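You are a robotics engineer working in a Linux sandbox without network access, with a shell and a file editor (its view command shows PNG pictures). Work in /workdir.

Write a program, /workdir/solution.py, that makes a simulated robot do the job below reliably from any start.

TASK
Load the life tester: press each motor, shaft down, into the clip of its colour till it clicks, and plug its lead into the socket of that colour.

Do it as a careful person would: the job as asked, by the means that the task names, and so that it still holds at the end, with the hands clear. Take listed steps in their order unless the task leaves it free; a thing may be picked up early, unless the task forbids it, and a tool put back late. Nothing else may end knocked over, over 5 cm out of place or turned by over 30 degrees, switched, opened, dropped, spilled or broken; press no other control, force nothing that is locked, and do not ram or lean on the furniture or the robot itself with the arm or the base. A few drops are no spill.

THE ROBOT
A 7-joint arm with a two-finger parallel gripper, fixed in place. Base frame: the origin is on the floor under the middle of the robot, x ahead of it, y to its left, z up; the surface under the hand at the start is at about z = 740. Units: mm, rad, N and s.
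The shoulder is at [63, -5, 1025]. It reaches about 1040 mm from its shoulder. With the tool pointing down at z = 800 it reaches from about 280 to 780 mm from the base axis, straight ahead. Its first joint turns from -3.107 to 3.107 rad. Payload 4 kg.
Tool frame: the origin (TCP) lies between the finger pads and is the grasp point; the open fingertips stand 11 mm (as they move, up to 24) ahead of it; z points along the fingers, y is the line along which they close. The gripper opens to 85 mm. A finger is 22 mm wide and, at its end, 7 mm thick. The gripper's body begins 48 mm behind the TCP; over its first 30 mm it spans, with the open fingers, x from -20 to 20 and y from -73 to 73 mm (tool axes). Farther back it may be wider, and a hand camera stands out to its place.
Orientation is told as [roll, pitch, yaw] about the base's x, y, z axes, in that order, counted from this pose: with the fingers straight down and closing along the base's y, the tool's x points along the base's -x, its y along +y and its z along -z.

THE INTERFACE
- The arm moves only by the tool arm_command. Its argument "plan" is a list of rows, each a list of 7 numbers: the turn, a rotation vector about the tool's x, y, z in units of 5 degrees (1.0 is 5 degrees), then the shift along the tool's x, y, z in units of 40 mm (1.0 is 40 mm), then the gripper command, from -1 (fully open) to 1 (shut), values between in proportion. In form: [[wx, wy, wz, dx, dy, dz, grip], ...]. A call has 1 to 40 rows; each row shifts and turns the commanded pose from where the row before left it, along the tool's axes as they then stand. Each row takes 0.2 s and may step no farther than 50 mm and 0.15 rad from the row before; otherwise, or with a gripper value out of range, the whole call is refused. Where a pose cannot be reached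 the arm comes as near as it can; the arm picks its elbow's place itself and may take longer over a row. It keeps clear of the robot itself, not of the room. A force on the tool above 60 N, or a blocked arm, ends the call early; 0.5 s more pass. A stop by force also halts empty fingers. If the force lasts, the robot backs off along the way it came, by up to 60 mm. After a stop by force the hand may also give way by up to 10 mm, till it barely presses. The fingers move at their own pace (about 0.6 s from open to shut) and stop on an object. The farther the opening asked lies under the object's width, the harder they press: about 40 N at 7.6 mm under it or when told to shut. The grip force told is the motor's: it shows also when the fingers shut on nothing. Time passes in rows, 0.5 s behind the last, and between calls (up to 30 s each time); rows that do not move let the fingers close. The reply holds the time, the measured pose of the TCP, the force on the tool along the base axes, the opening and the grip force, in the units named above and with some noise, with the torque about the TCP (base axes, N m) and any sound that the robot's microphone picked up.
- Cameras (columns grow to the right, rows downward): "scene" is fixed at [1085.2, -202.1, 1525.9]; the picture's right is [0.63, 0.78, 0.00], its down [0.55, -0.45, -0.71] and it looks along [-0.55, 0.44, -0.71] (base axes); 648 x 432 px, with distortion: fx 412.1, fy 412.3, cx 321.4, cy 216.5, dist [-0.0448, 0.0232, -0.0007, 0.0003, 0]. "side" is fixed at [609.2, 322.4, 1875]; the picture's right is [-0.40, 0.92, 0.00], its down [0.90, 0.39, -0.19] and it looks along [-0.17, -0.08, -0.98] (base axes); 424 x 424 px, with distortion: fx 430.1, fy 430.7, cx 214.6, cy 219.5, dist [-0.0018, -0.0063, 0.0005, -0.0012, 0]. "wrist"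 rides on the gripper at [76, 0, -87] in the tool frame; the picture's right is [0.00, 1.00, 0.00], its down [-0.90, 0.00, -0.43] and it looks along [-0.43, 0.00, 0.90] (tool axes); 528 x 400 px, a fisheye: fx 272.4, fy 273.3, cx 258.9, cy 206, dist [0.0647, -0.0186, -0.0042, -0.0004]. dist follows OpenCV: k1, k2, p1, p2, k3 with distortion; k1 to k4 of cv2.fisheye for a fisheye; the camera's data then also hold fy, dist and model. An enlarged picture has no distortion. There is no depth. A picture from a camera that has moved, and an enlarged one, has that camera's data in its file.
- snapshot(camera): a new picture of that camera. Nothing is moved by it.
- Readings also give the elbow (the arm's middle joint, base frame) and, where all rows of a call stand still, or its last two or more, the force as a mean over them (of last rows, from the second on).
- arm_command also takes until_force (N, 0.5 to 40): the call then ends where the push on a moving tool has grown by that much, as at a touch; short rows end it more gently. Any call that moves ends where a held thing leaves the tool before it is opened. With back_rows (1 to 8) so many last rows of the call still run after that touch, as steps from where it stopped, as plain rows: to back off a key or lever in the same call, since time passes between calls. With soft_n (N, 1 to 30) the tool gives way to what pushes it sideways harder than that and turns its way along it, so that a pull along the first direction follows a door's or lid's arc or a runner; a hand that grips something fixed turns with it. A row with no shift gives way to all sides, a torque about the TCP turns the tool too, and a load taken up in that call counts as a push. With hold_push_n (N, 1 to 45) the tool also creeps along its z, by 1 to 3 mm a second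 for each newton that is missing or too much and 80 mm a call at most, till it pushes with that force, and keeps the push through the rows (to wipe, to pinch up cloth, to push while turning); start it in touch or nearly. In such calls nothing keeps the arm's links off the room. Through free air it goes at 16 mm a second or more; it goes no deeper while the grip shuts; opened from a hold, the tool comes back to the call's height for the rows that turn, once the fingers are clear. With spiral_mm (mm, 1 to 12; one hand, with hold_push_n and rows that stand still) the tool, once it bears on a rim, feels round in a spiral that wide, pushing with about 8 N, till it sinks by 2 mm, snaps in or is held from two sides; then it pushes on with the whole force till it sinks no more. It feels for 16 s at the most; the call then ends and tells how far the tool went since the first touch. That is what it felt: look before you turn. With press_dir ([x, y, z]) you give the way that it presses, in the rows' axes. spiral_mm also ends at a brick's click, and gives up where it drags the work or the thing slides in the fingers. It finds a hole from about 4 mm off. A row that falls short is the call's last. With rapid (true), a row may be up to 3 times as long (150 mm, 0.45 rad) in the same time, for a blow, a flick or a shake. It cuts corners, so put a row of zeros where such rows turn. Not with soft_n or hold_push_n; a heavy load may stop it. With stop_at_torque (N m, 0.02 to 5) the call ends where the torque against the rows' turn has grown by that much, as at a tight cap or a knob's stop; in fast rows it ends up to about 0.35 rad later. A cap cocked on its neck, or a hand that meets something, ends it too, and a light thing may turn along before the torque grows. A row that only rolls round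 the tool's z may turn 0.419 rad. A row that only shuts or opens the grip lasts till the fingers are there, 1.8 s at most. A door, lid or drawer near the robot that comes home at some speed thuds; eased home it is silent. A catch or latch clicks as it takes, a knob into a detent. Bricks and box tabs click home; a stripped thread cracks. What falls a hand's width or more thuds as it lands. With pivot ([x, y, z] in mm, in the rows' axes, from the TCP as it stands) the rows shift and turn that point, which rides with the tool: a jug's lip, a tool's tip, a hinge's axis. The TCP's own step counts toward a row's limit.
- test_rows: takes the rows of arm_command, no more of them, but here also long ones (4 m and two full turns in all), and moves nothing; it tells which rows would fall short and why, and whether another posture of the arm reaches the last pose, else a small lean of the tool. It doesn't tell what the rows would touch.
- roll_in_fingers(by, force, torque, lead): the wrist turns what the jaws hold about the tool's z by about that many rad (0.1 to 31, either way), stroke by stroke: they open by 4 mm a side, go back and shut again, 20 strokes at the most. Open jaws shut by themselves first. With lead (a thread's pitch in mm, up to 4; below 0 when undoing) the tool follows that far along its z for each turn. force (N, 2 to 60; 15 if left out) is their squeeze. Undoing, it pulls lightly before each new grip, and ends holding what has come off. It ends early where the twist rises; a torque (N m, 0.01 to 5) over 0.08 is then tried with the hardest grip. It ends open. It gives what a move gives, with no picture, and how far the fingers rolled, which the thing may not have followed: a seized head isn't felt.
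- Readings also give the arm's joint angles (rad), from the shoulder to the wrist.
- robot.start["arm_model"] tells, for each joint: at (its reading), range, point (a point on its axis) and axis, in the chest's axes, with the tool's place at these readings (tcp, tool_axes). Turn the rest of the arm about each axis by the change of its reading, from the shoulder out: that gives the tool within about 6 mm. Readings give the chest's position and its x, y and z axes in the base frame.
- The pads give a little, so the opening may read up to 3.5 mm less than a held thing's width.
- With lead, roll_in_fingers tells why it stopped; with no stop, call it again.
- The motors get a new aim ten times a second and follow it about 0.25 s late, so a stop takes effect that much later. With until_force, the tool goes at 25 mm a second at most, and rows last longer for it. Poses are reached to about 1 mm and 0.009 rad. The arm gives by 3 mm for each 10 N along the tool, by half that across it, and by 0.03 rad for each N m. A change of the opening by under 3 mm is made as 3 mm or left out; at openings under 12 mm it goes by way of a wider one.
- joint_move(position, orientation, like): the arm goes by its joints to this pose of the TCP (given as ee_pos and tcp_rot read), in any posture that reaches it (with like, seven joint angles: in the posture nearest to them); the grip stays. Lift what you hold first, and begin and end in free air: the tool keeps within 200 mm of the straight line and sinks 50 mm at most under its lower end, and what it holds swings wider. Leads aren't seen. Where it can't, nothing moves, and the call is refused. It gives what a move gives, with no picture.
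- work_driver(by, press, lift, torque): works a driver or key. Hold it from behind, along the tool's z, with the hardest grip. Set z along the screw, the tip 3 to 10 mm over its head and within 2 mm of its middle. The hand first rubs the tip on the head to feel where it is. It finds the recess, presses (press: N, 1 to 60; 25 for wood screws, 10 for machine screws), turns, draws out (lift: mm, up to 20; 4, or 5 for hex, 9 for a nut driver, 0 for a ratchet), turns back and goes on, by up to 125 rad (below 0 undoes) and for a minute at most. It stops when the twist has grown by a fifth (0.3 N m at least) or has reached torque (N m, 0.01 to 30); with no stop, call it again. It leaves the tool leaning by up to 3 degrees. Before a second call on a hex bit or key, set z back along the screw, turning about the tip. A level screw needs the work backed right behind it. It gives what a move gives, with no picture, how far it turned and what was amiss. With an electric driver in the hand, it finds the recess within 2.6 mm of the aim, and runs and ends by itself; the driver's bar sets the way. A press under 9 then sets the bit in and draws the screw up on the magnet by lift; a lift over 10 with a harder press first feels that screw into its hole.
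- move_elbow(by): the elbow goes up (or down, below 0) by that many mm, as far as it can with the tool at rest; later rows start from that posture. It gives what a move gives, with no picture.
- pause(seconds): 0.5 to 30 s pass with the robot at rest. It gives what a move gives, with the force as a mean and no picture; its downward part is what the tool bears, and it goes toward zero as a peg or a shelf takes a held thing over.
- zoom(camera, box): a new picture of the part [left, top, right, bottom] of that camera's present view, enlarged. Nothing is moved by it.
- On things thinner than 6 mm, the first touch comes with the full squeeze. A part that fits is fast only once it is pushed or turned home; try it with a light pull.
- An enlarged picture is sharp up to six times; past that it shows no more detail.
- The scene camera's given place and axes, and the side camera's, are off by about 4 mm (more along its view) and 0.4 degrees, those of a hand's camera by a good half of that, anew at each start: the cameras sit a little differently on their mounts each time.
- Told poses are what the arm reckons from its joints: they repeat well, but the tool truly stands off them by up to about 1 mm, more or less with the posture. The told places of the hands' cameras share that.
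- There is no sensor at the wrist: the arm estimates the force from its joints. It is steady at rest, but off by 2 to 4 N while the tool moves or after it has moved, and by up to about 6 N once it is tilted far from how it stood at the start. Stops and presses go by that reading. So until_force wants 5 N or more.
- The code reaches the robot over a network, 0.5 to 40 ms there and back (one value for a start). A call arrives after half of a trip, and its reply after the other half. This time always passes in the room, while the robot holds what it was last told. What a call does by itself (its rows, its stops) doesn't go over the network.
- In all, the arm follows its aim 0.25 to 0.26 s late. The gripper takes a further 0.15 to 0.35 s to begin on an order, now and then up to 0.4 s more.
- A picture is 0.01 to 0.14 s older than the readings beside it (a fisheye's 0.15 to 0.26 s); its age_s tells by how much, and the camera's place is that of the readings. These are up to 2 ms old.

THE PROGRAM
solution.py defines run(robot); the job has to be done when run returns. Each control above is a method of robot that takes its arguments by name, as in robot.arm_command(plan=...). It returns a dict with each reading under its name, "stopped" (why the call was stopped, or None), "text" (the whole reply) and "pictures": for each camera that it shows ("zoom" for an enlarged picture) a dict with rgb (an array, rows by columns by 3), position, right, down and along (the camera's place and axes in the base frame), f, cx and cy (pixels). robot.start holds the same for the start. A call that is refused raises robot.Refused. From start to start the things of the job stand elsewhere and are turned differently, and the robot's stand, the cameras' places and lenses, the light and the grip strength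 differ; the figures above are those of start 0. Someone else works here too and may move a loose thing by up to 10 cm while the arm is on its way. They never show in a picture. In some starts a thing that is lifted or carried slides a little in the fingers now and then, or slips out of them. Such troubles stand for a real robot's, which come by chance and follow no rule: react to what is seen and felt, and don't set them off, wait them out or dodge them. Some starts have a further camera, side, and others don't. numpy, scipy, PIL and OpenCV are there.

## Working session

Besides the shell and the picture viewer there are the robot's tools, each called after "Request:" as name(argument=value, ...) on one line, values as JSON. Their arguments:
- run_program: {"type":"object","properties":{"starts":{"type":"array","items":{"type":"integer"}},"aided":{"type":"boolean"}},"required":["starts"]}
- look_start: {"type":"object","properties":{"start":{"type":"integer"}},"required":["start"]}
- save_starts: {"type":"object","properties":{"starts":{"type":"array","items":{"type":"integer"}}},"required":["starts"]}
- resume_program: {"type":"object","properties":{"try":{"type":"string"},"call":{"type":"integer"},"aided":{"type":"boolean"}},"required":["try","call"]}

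Start 0 reads:
time: 0.0
ee_pos: [370.6, 267.2, 1104.4]
tcp_rot: [0.004, 0.002, 0.002]
ft_force: [0.0, 0.0, 0.0]
moment: [0.0, 0.0, 0.0]
width: 85.1
grip_force: 0.1
joint angles: [0.55, 0.239, -0.206, 1.401, 0.044, 1.504, 2.391]
elbow: [146.9, 47.1, 1434.0]
chest position: [-0.1, 0.0, 1024.9]
chest axes: [[1.0, -0.0002, 0.0], [0.0002, 1.0, 0.0], [0.0, 0.0, 1.0]]
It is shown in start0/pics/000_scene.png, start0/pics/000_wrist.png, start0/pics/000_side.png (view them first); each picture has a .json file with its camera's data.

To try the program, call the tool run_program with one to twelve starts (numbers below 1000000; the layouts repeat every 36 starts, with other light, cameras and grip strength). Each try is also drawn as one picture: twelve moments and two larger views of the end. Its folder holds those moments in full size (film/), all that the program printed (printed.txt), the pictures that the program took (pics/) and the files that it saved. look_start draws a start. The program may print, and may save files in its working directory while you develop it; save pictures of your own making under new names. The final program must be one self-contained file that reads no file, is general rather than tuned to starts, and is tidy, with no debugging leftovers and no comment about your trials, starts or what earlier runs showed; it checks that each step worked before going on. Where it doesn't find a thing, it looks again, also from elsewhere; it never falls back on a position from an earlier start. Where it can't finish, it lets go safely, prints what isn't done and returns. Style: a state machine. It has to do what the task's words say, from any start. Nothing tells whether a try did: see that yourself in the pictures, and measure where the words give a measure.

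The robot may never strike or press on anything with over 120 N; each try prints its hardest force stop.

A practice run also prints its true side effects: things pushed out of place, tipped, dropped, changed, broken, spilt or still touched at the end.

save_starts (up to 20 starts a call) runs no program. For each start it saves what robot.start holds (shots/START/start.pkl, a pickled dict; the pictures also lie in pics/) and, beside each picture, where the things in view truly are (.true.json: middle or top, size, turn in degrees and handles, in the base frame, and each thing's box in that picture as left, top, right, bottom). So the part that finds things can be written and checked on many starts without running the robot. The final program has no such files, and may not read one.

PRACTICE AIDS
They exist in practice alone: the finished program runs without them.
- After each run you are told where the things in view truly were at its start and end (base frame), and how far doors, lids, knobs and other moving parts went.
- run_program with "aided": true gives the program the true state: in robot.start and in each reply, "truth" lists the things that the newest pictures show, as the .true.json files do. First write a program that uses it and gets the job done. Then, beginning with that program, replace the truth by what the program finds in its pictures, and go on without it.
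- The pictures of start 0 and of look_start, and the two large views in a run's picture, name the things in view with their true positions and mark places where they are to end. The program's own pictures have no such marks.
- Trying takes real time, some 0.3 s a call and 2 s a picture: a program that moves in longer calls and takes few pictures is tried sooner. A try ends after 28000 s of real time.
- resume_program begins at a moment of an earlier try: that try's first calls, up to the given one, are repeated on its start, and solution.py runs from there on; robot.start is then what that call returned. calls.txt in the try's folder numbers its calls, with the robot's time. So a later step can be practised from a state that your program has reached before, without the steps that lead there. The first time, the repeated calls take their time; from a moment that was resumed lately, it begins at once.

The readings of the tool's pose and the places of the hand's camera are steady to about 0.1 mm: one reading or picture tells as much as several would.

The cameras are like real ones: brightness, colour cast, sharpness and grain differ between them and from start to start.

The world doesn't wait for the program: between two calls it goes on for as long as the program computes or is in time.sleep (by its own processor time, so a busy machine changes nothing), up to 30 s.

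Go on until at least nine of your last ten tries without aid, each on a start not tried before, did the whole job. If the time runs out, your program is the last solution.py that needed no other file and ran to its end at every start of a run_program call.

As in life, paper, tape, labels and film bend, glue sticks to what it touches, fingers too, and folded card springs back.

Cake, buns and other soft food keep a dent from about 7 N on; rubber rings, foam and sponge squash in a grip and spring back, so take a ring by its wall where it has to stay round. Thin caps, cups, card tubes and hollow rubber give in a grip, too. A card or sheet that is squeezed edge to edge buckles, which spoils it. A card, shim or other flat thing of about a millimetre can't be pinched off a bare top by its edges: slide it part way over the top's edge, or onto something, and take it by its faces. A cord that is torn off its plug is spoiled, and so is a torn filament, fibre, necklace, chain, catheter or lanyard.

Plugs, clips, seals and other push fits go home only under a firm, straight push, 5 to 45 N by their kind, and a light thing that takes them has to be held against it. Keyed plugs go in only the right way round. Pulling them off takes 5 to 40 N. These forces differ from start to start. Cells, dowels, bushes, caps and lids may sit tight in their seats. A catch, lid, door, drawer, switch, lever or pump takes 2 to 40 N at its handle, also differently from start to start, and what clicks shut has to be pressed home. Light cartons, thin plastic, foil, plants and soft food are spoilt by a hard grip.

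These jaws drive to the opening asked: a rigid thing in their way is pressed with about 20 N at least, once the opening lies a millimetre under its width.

```bash
cd /workdir; ls -laR . | head -50; cat start0/pics/*.json; nproc; python3 -V
```

```text
.:
total 16
drwxr-xr-x  4 agent agent 4096 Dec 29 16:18 .
drwxr-xr-x 22 root  root  4096 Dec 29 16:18 ..
drwxr-xr-x  2 agent agent 4096 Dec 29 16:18 pics
drwxr-xr-x  3 agent agent 4096 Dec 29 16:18 start0

./pics:
total 8
drwxr-xr-x 2 agent agent 4096 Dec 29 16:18 .
drwxr-xr-x 4 agent agent 4096 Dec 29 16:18 ..

./start0:
total 12
drwxr-xr-x 3 agent agent 4096 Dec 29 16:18 .
drwxr-xr-x 4 agent agent 4096 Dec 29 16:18 ..
drwxr-xr-x 2 agent agent 4096 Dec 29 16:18 pics

./start0/pics:
total 944
drwxr-xr-x 2 agent agent   4096 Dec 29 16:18 .
drwxr-xr-x 3 agent agent   4096 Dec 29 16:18 ..
-rw-r--r-- 1 agent agent    276 Jan  1  1970 000_scene.json
-rw-r--r-- 1 agent agent 379841 Jan  1  1970 000_scene.png
-rw-r--r-- 1 agent agent    275 Jan  1  1970 000_side.json
-rw-r--r-- 1 agent agent 272360 Jan  1  1970 000_side.png
-rw-r--r-- 1 agent agent    272 Jan  1  1970 000_wrist.json
-rw-r--r-- 1 agent agent 289312 Jan  1  1970 000_wrist.png
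{"position": [1085.2, -202.1, 1525.9], "right": [0.6305, 0.7762, 0.0], "down": [0.5501, -0.4468, -0.7055], "along": [-0.5476, 0.4448, -0.7087], "f": 412.1, "cx": 321.4, "cy": 216.5, "fy": 412.3, "dist": [-0.0448, 0.0232, -0.0007, 0.0003, 0], "model": "radial", "age_s": 0.073}{"position": [609.2, 322.4, 1875.0], "right": [-0.3992, 0.9168, 0.0], "down": [0.9001, 0.392, -0.1901], "along": [-0.1743, -0.0759, -0.9818], "f": 430.1, "cx": 214.6, "cy": 219.5, "fy": 430.7, "dist": [-0.0018, -0.0063, 0.0005, -0.0012, 0], "model": "radial", "age_s": 0.089}{"position": [294.9, 267.4, 1191.0], "right": [-0.0006, 1.0, 0.0031], "down": [0.9042, -0.0008, 0.4272], "along": [0.4272, 0.0031, -0.9041], "f": 272.4, "cx": 258.9, "cy": 206.0, "fy": 273.3, "dist": [0.0647, -0.0186, -0.0042, -0.0004], "model": "fisheye", "age_s": 0.216}2
Python 3.13.15
```

View /workdir/start0/pics/000_scene.png

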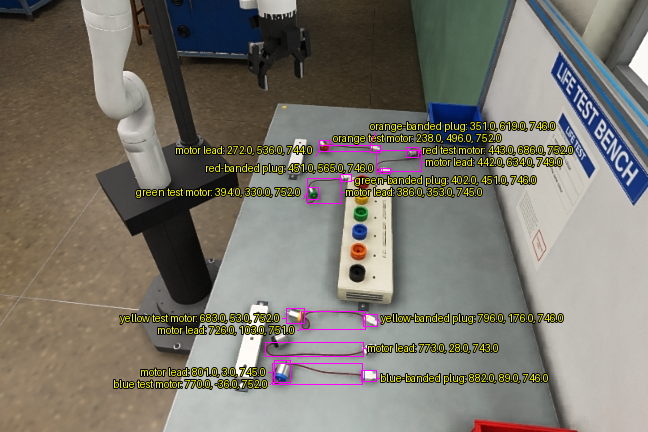

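View /workdir/start0/pics/000_wrist.png

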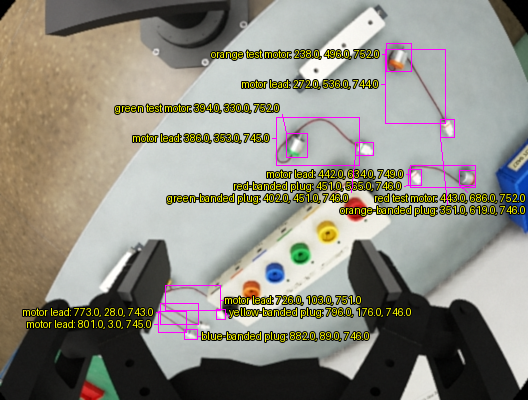

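View /workdir/start0/pics/000_side.png

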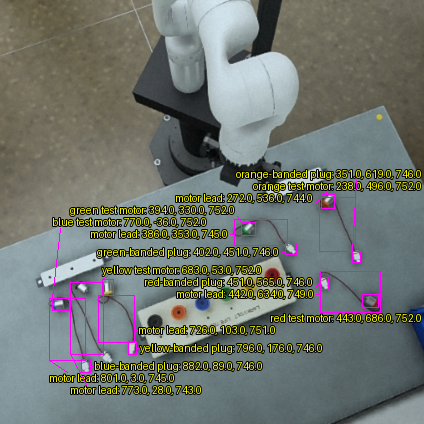

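Request:
save_starts(starts=[0,1,2,3,4,5,6,7,8,9,10,11,12,13,14,15,16,17])

```text
shots/0: start.pkl, pics/000_scene.true.json, pics/000_wrist.true.json, pics/000_side.true.json
shots/1: start.pkl, pics/000_scene.true.json, pics/000_wrist.true.json, pics/000_side.true.json
shots/2: start.pkl, pics/000_scene.true.json, pics/000_wrist.true.json, pics/000_side.true.json
shots/3: start.pkl, pics/000_scene.true.json, pics/000_wrist.true.json, pics/000_side.true.json
shots/4: start.pkl, pics/000_scene.true.json, pics/000_wrist.true.json, pics/000_side.true.json
shots/5: start.pkl, pics/000_scene.true.json, pics/000_wrist.true.json, pics/000_side.true.json
shots/6: start.pkl, pics/000_scene.true.json, pics/000_wrist.true.json, pics/000_side.true.json
shots/7: start.pkl, pics/000_scene.true.json, pics/000_wrist.true.json, pics/000_side.true.json
shots/8: start.pkl, pics/000_scene.true.json, pics/000_wrist.true.json, pics/000_side.true.json
shots/9: start.pkl, pics/000_scene.true.json, pics/000_wrist.true.json, pics/000_side.true.json
shots/10: start.pkl, pics/000_scene.true.json, pics/000_wrist.true.json, pics/000_side.true.json
shots/11: start.pkl, pics/000_scene.true.json, pics/000_wrist.true.json, pics/000_side.true.json
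shots/12: start.pkl, pics/000_scene.true.json, pics/000_wrist.true.json, pics/000_side.true.json
shots/13: start.pkl, pics/000_scene.true.json, pics/000_wrist.true.json, pics/000_side.true.json
shots/14: start.pkl, pics/000_scene.true.json, pics/000_wrist.true.json, pics/000_side.true.json
shots/15: start.pkl, pics/000_scene.true.json, pics/000_wrist.true.json, pics/000_side.true.json
start 16: the simulator could not run this start; take another
shots/17: start.pkl, pics/000_scene.true.json, pics/000_wrist.true.json, pics/000_side.true.json
```

```bash
cd /workdir; ls shots/0 shots/0/pics; cat shots/0/pics/000_scene.true.json; echo; python3 -c "
import pickle
d=pickle.load(open('shots/0/start.pkl','rb'))
for k,v in d.items():
    if k=='pictures':
        for c,p in v.items(): print(c,{a:(b if a!='rgb' else b.shape) for a,b in p.items()})
    else: print(k,v)
"
```

```text
shots/0:
pics
start.pkl

shots/0/pics:
000_scene.json
000_scene.png
000_scene.true.json
000_side.json
000_side.png
000_side.true.json
000_wrist.json
000_wrist.png
000_wrist.true.json
{"time_s": 0.0, "things": [{"name": "motor lead", "centre": [442.0, 634.0, 749.0], "corners": [[450.0, 718.0, 751.0], [426.0, 549.0, 755.0], [434.0, 549.0, 747.0], [463.0, 713.0, 747.0]], "top_z": 760.0, "box": [376, 150, 421, 171]}, {"name": "red test motor", "centre": [443.0, 686.0, 752.0], "size": [25.0, 25.0, 38.0], "yaw": -8.0, "tilt": 90, "foot_top_z": [738.0, 767.0], "box": [406, 147, 418, 157]}, {"name": "red-banded plug", "centre": [451.0, 565.0, 746.0], "size": [15.0, 12.0, 29.0], "yaw": -43.0, "tilt": 90, "foot_top_z": [740.0, 752.0], "box": [380, 168, 390, 173]}, {"name": "motor lead", "centre": [726.0, 103.0, 751.0], "corners": [[771.0, 168.0, 746.0], [701.0, 64.0, 752.0], [723.0, 48.0, 758.0], [782.0, 172.0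, 746.0]], "top_z": 769.0, "box": [301, 311, 365, 329]}, {"name": "yellow test motor", "centre": [683.0, 53.0, 752.0], "size": [25.0, 25.0, 38.0], "yaw": -59.0, "tilt": 90, "foot_top_z": [738.0, 767.0], "box": [286, 308, 304, 323]}, {"name": "yellow-banded plug", "centre": [796.0, 176.0, 746.0], "size": [15.0, 12.0, 29.0], "yaw": -73.0, "tilt": 90, "foot_top_z": [740.0, 752.0], "box": [363, 314, 377, 326]}, {"name": "motor lead", "centre": [386.0, 353.0, 745.0], "corners": [[361.0, 388.0, 742.0], [406.0, 301.0, 742.0], [426.0, 301.0, 751.0], [396.0, 438.0, 746.0]], "top_z": 753.0, "box": [307, 178, 341, 203]}, {"name": "green test motor", "centre": [394.0, 330.0, 752.0], "size": [25.0, 25.0, 38.0], "yaw": 67.0, "tilt": 90, "foot_top_z": [735.0, 770.0], "box": [307, 187, 318, 199]}, {"name": "green-banded plug", "centre": [402.0, 451.0, 746.0], "size": [15.0, 12.0, 29.0], "yaw": -23.0, "tilt": 90, "foot_top_z": [740.0, 752.0], "box": [340, 174, 351, 181]}, {"name": "motor lead", "centre": [801.0, 3.0, 745.0], "corners": [[872.0, 79.0, 746.0], [756.0, -41.0, 747.0], [781.0, -65.0, 755.0], [872.0, 79.0, 746.0]], "top_z": 755.0, "box": [272, 363, 362, 384]}, {"name": "blue test motor", "centre": [770.0, -36.0, 752.0], "size": [25.0, 25.0, 38.0], "yaw": 35.0, "tilt": 90, "foot_top_z": [735.0, 770.0], "box": [274, 360, 290, 382]}, {"name": "blue-banded plug", "centre": [882.0, 89.0, 746.0], "size": [15.0, 12.0, 29.0], "yaw": -46.0, "tilt": 90, "foot_top_z": [740.0, 752.0], "box": [361, 370, 376, 381]}, {"name": "motor lead", "centre": [272.0, 536.0, 744.0], "corners": [[341.0, 611.0, 746.0], [227.0, 494.0, 741.0], [259.0, 478.0, 751.0], [341.0, 611.0, 746.0]], "top_z": 752.0, "box": [319, 145, 370, 151]}, {"name": "orange test motor", "centre": [238.0, 496.0, 752.0], "size": [25.0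, 25.0, 38.0], "yaw": 71.0, "tilt": 90, "foot_top_z": [738.0, 767.0], "box": [319, 140, 329, 151]}, {"name": "orange-banded plug", "centre": [351.0, 619.0, 746.0], "size": [15.0, 12.0, 29.0], "yaw": -51.0, "tilt": 90, "foot_top_z": [740.0, 752.0], "box": [370, 145, 380, 152]}, {"name": "motor lead", "centre": [773.0, 28.0, 743.0], "corners": [[838.0, 116.0, 746.0], [708.0, -33.0, 751.0], [716.0, -38.0, 744.0], [838.0, 116.0, 746.0]], "top_z": 752.0, "box": [265, 342, 363, 356]}]}
stopped None
text time: 0.0
ee_pos: [370.6, 267.2, 1104.4]
tcp_rot: [0.004, 0.002, 0.002]
ft_force: [0.0, 0.0, 0.0]
moment: [0.0, 0.0, 0.0]
width: 85.1
grip_force: 0.1
joint angles: [0.55, 0.239, -0.206, 1.401, 0.044, 1.504, 2.391]
elbow: [146.9, 47.1, 1434.0]
chest position: [-0.1, 0.0, 1024.9]
chest axes: [[1.0, -0.0002, 0.0], [0.0002, 1.0, 0.0], [0.0, 0.0, 1.0]]
time 0.0
ee_pos [370.6, 267.2, 1104.4]
tcp_rot [0.004, 0.002, 0.002]
ft_force [0.0, 0.0, 0.0]
moment [0.0, 0.0, 0.0]
width 85.1
grip_force 0.1
joint angles [0.55, 0.239, -0.206, 1.401, 0.044, 1.504, 2.391]
elbow [146.9, 47.1, 1434.0]
chest position [-0.1, 0.0, 1024.9]
chest axes [[1.0, -0.0002, 0.0], [0.0002, 1.0, 0.0], [0.0, 0.0, 1.0]]
scene {'position': array([1085.2, -202.1, 1525.9]), 'right': array([0.6305, 0.7762, 0.    ]), 'down': array([ 0.5501, -0.4468, -0.7055]), 'along': array([-0.5476,  0.4448, -0.7087]), 'f': 412.1, 'cx': 321.4, 'cy': 216.5, 'fy': 412.3, 'dist': array([-0.0448,  0.0232, -0.0007,  0.0003,  0.    ]), 'model': 'radial', 'age_s': 0.073, 'rgb': (432, 648, 3)}
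wrist {'position': array([ 294.9,  267.4, 1191. ]), 'right': array([-6.0e-04,  1.0e+00,  3.1e-03]), 'down': array([ 9.042e-01, -8.000e-04,  4.272e-01]), 'along': array([ 0.4272,  0.0031, -0.9041]), 'f': 272.4, 'cx': 258.9, 'cy': 206.0, 'fy': 273.3, 'dist': array([ 0.0647, -0.0186, -0.0042, -0.0004]), 'model': 'fisheye', 'age_s': 0.216, 'rgb': (400, 528, 3)}
side {'position': array([ 609.2,  322.4, 1875. ]), 'right': array([-0.3992,  0.9168,  0.    ]), 'down': array([ 0.9001,  0.392 , -0.1901]), 'along': array([-0.1743, -0.0759, -0.9818]), 'f': 430.1, 'cx': 214.6, 'cy': 219.5, 'fy': 430.7, 'dist': array([-0.0018, -0.0063,  0.0005, -0.0012,  0.    ]), 'model': 'radial', 'age_s': 0.089, 'rgb': (424, 424, 3)}
arm_model {'at': [0.54926, 0.23894, -0.20612, 1.40167, 0.04416, 1.505, 2.39145], 'range': [[-3.05433, 3.05433], [-2.19911, 2.19911], [-3.05433, 3.05433], [0.03491, 2.53073], [-3.05433, 3.05433], [-2.04204, 2.04204], [-3.05433, 3.05433]], 'point': [[60.0, 0.0, -128.4], [62.8, -4.6, 0.0], [108.6, 16.0, 204.4], [146.7, 46.6, 409.1], [294.2, 193.5, 395.9], [371.2, 265.9, 389.1], [370.7, 266.6, 221.6]], 'axis': [[0.0, 0.0, 1.0], [-0.522, 0.8529, 0.0], [-0.2018, -0.1235, -0.9716], [-0.6806, 0.7311, 0.0484], [-0.7283, -0.6822, 0.0648], [-0.6835, 0.73, 0.0044], [0.0022, -0.0039, 1.0]], 'slides': [False, False, False, False, False, False, False], 'tcp': [370.4, 267.2, 79.6], 'tool_axes': [[-1.0, -0.0024, 0.0022], [-0.0024, 1.0, 0.0039], [-0.0022, 0.0039, -1.0]]}
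```

Request:
save_starts(starts=[18,19,20,21,22,23,24,25,26,27,28,29,30,31,32,33,34,35])

```text
shots/18: start.pkl, pics/000_scene.true.json, pics/000_wrist.true.json, pics/000_side.true.json
shots/19: start.pkl, pics/000_scene.true.json, pics/000_wrist.true.json, pics/000_side.true.json
shots/20: start.pkl, pics/000_scene.true.json, pics/000_wrist.true.json, pics/000_side.true.json
shots/21: start.pkl, pics/000_scene.true.json, pics/000_wrist.true.json, pics/000_side.true.json
shots/22: start.pkl, pics/000_scene.true.json, pics/000_wrist.true.json, pics/000_side.true.json
shots/23: start.pkl, pics/000_scene.true.json, pics/000_wrist.true.json, pics/000_side.true.json
shots/24: start.pkl, pics/000_scene.true.json, pics/000_wrist.true.json, pics/000_side.true.json
shots/25: start.pkl, pics/000_scene.true.json, pics/000_wrist.true.json, pics/000_side.true.json
shots/26: start.pkl, pics/000_scene.true.json, pics/000_wrist.true.json, pics/000_side.true.json
shots/27: start.pkl, pics/000_scene.true.json, pics/000_wrist.true.json, pics/000_side.true.json
shots/28: start.pkl, pics/000_scene.true.json, pics/000_wrist.true.json, pics/000_side.true.json
shots/29: start.pkl, pics/000_scene.true.json, pics/000_wrist.true.json, pics/000_side.true.json
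shots/30: start.pkl, pics/000_scene.true.json, pics/000_wrist.true.json, pics/000_side.true.json
shots/31: start.pkl, pics/000_scene.true.json, pics/000_wrist.true.json, pics/000_side.true.json
shots/32: start.pkl, pics/000_scene.true.json, pics/000_wrist.true.json, pics/000_side.true.json
shots/33: start.pkl, pics/000_scene.true.json, pics/000_wrist.true.json, pics/000_side.true.json
shots/34: start.pkl, pics/000_scene.true.json, pics/000_wrist.true.json, pics/000_side.true.json
shots/35: start.pkl, pics/000_scene.true.json, pics/000_wrist.true.json, pics/000_side.true.json
```

```bash
cd /workdir; mkdir -p tmp; cat > tools.py <<'E'
import pickle, numpy as np, cv2, json, os, glob
from PIL import Image
def load(s): return pickle.load(open(f'/workdir/shots/{s}/start.pkl','rb'))
def sheet(ims, cols, path, labels=None):
    h=max(i.shape[0] for i in ims); w=max(i.shape[1] for i in ims)
    rows=(len(ims)+cols-1)//cols
    out=np.zeros((rows*h,cols*w,3),np.uint8)
    for k,i in enumerate(ims):
        r,c=divmod(k,cols); out[r*h:r*h+i.shape[0],c*w:c*w+i.shape[1]]=i
        if labels: cv2.putText(out,str(labels[k]),(c*w+3,r*h+16),cv2.FONT_HERSHEY_SIMPLEX,0.55,(255,255,0),2)
    Image.fromarray(out).save(path)
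E
python3 -c "
from tools import *
S=[s for s in range(36) if s!=16]
for j in range(0,36,9):
    ss=S[j:j+9]
    sheet([load(s)['pictures']['scene']['rgb'] for s in ss],3,f'tmp/scene{j}.png',ss)
for s in S:
    d=load(s); print(s,list(d['pictures']),d['ee_pos'],d['tcp_rot'],d['chest position'],[p['rgb'].shape for p in d['pictures'].values()],d['pictures']['wrist']['model'],d['pictures']['wrist']['f'])
"
```

```text
0 ['scene', 'wrist', 'side'] [370.6, 267.2, 1104.4] [0.004, 0.002, 0.002] [-0.1, 0.0, 1024.9] [(432, 648, 3), (400, 528, 3), (424, 424, 3)] fisheye 272.4
1 ['scene', 'wrist', 'side'] [426.6, 190.7, 1058.5] [0.0, 0.0, 0.0] [0.0, 0.1, 1024.9] [(432, 648, 3), (400, 528, 3), (424, 424, 3)] fisheye 272.4
2 ['scene', 'wrist', 'side'] [176.1, 424.3, 1065.2] [-0.002, 0.002, 0.002] [-0.1, 0.0, 1025.0] [(432, 648, 3), (400, 528, 3), (424, 424, 3)] fisheye 272.4
3 ['scene', 'wrist', 'side'] [329.5, -320.2, 1097.4] [0.002, 0.0, 0.0] [-0.0, -0.2, 1024.8] [(432, 648, 3), (400, 528, 3), (424, 424, 3)] fisheye 272.4
4 ['scene', 'wrist', 'side'] [481.4, -252.0, 1038.1] [0.0, 0.0, 0.0] [0.0, 0.2, 1024.7] [(432, 648, 3), (400, 528, 3), (424, 424, 3)] fisheye 272.4
5 ['scene', 'wrist', 'side'] [541.4, -45.3, 1010.2] [0.0, 0.0, 0.0] [-0.0, 0.0, 1024.7] [(432, 648, 3), (400, 528, 3), (424, 424, 3)] fisheye 272.4
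6 ['scene', 'wrist', 'side'] [277.4, -366.6, 1017.1] [0.0, 0.0, 0.002] [-0.1, 0.1, 1024.9] [(432, 648, 3), (400, 528, 3), (424, 424, 3)] fisheye 272.4
7 ['scene', 'wrist', 'side'] [303.0, -319.1, 1062.1] [0.0, 0.0, 0.0] [-0.2, 0.0, 1024.6] [(432, 648, 3), (400, 528, 3), (424, 424, 3)] fisheye 272.4
8 ['scene', 'wrist', 'side'] [543.2, -6.8, 1011.4] [0.0, 0.0, 0.0] [-0.0, 0.2, 1024.9] [(432, 648, 3), (400, 528, 3), (424, 424, 3)] fisheye 272.4
9 ['scene', 'wrist', 'side'] [492.1, -231.7, 1018.5] [0.0, 0.0, 0.0] [-0.1, 0.1, 1024.9] [(432, 648, 3), (400, 528, 3), (424, 424, 3)] fisheye 272.4
10 ['scene', 'wrist', 'side'] [177.8, 424.0, 1050.9] [0.0, 0.0, 0.0] [-0.0, -0.1, 1024.9] [(432, 648, 3), (400, 528, 3), (424, 424, 3)] fisheye 272.4
11 ['scene', 'wrist', 'side'] [474.2, -27.8, 1039.2] [0.0, -0.002, -0.002] [0.0, 0.0, 1024.8] [(432, 648, 3), (400, 528, 3), (424, 424, 3)] fisheye 272.4
12 ['scene', 'wrist', 'side'] [470.8, -271.8, 1016.6] [-0.002, -0.002, 0.002] [-0.0, 0.1, 1024.8] [(432, 648, 3), (400, 528, 3), (424, 424, 3)] fisheye 272.4
13 ['scene', 'wrist', 'side'] [452.3, 90.4, 1061.0] [0.0, 0.002, 0.0] [-0.0, 0.3, 1025.0] [(432, 648, 3), (400, 528, 3), (424, 424, 3)] fisheye 272.4
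14 ['scene', 'wrist', 'side'] [436.1, -145.8, 1048.1] [0.0, 0.0, 0.0] [0.2, 0.1, 1024.7] [(432, 648, 3), (400, 528, 3), (424, 424, 3)] fisheye 272.4
15 ['scene', 'wrist', 'side'] [443.0, 122.8, 1067.9] [0.0, 0.0, 0.002] [-0.0, 0.0, 1024.8] [(432, 648, 3), (400, 528, 3), (424, 424, 3)] fisheye 272.4
17 ['scene', 'wrist', 'side'] [212.0, 408.1, 1037.1] [0.0, 0.0, 0.0] [0.0, -0.0, 1024.8] [(432, 648, 3), (400, 528, 3), (424, 424, 3)] fisheye 272.4
18 ['scene', 'wrist', 'side'] [511.5, 60.9, 1057.6] [-0.002, 0.0, 0.0] [-0.1, -0.0, 1024.8] [(432, 648, 3), (400, 528, 3), (424, 424, 3)] fisheye 272.4
19 ['scene', 'wrist', 'side'] [453.2, -75.4, 1104.3] [0.0, 0.0, 0.002] [0.0, 0.0, 1024.6] [(432, 648, 3), (400, 528, 3), (424, 424, 3)] fisheye 272.4
20 ['scene', 'wrist', 'side'] [353.8, -293.5, 1021.4] [0.0, 0.0, 0.0] [0.2, 0.1, 1024.8] [(432, 648, 3), (400, 528, 3), (424, 424, 3)] fisheye 272.4
21 ['scene', 'wrist', 'side'] [217.5, 405.4, 1062.1] [0.0, 0.0, 0.002] [0.1, -0.1, 1024.7] [(432, 648, 3), (400, 528, 3), (424, 424, 3)] fisheye 272.4
22 ['scene', 'wrist', 'side'] [481.7, -251.8, 1051.8] [0.0, 0.002, 0.002] [0.1, -0.0, 1024.8] [(432, 648, 3), (400, 528, 3), (424, 424, 3)] fisheye 272.4
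23 ['scene', 'wrist', 'side'] [427.0, 165.7, 1064.4] [0.0, -0.001, 0.0] [0.0, 0.2, 1024.9] [(432, 648, 3), (400, 528, 3), (424, 424, 3)] fisheye 272.4
24 ['scene', 'wrist', 'side'] [450.3, -91.8, 1035.8] [0.0, 0.0, 0.0] [0.1, 0.1, 1024.8] [(432, 648, 3), (400, 528, 3), (424, 424, 3)] fisheye 272.4
25 ['scene', 'wrist', 'side'] [344.6, -305.0, 1079.9] [0.0, -0.002, -0.002] [-0.0, -0.1, 1024.6] [(432, 648, 3), (400, 528, 3), (424, 424, 3)] fisheye 272.4
26 ['scene', 'wrist', 'side'] [540.4, -62.2, 1008.1] [0.0, -0.002, 0.0] [-0.2, -0.1, 1024.8] [(432, 648, 3), (400, 528, 3), (424, 424, 3)] fisheye 272.4
27 ['scene', 'wrist', 'side'] [320.1, -337.0, 1078.9] [-0.002, -0.002, 0.0] [0.1, 0.0, 1024.7] [(432, 648, 3), (400, 528, 3), (424, 424, 3)] fisheye 272.4
28 ['scene', 'wrist', 'side'] [459.2, -29.3, 1049.4] [0.0, -0.002, 0.0] [-0.1, -0.1, 1024.9] [(432, 648, 3), (400, 528, 3), (424, 424, 3)] fisheye 272.4
29 ['scene', 'wrist', 'side'] [444.1, -274.8, 999.0] [0.0, 0.003, 0.0] [-0.1, -0.0, 1024.9] [(432, 648, 3), (400, 528, 3), (424, 424, 3)] fisheye 272.4
30 ['scene', 'wrist', 'side'] [513.6, -12.1, 998.1] [0.0, -0.002, -0.002] [-0.0, -0.0, 1024.9] [(432, 648, 3), (400, 528, 3), (424, 424, 3)] fisheye 272.4
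31 ['scene', 'wrist', 'side'] [406.5, 125.8, 1059.6] [0.002, 0.0, 0.0] [-0.0, -0.1, 1024.8] [(432, 648, 3), (400, 528, 3), (424, 424, 3)] fisheye 272.4
32 ['scene', 'wrist', 'side'] [278.8, 365.7, 1095.9] [0.0, 0.0, 0.0] [0.1, -0.0, 1024.9] [(432, 648, 3), (400, 528, 3), (424, 424, 3)] fisheye 272.4
33 ['scene', 'wrist', 'side'] [437.0, -141.8, 1085.9] [0.0, 0.0, 0.0] [0.1, 0.1, 1024.7] [(432, 648, 3), (400, 528, 3), (424, 424, 3)] fisheye 272.4
34 ['scene', 'wrist', 'side'] [440.3, -133.4, 1085.7] [0.0, 0.0, 0.0] [0.1, 0.0, 1024.7] [(432, 648, 3), (400, 528, 3), (424, 424, 3)] fisheye 272.4
35 ['scene', 'wrist', 'side'] [462.3, -322.7, 1030.6] [0.0, 0.0, 0.0] [0.1, -0.0, 1024.6] [(432, 648, 3), (400, 528, 3), (424, 424, 3)] fisheye 272.4
```

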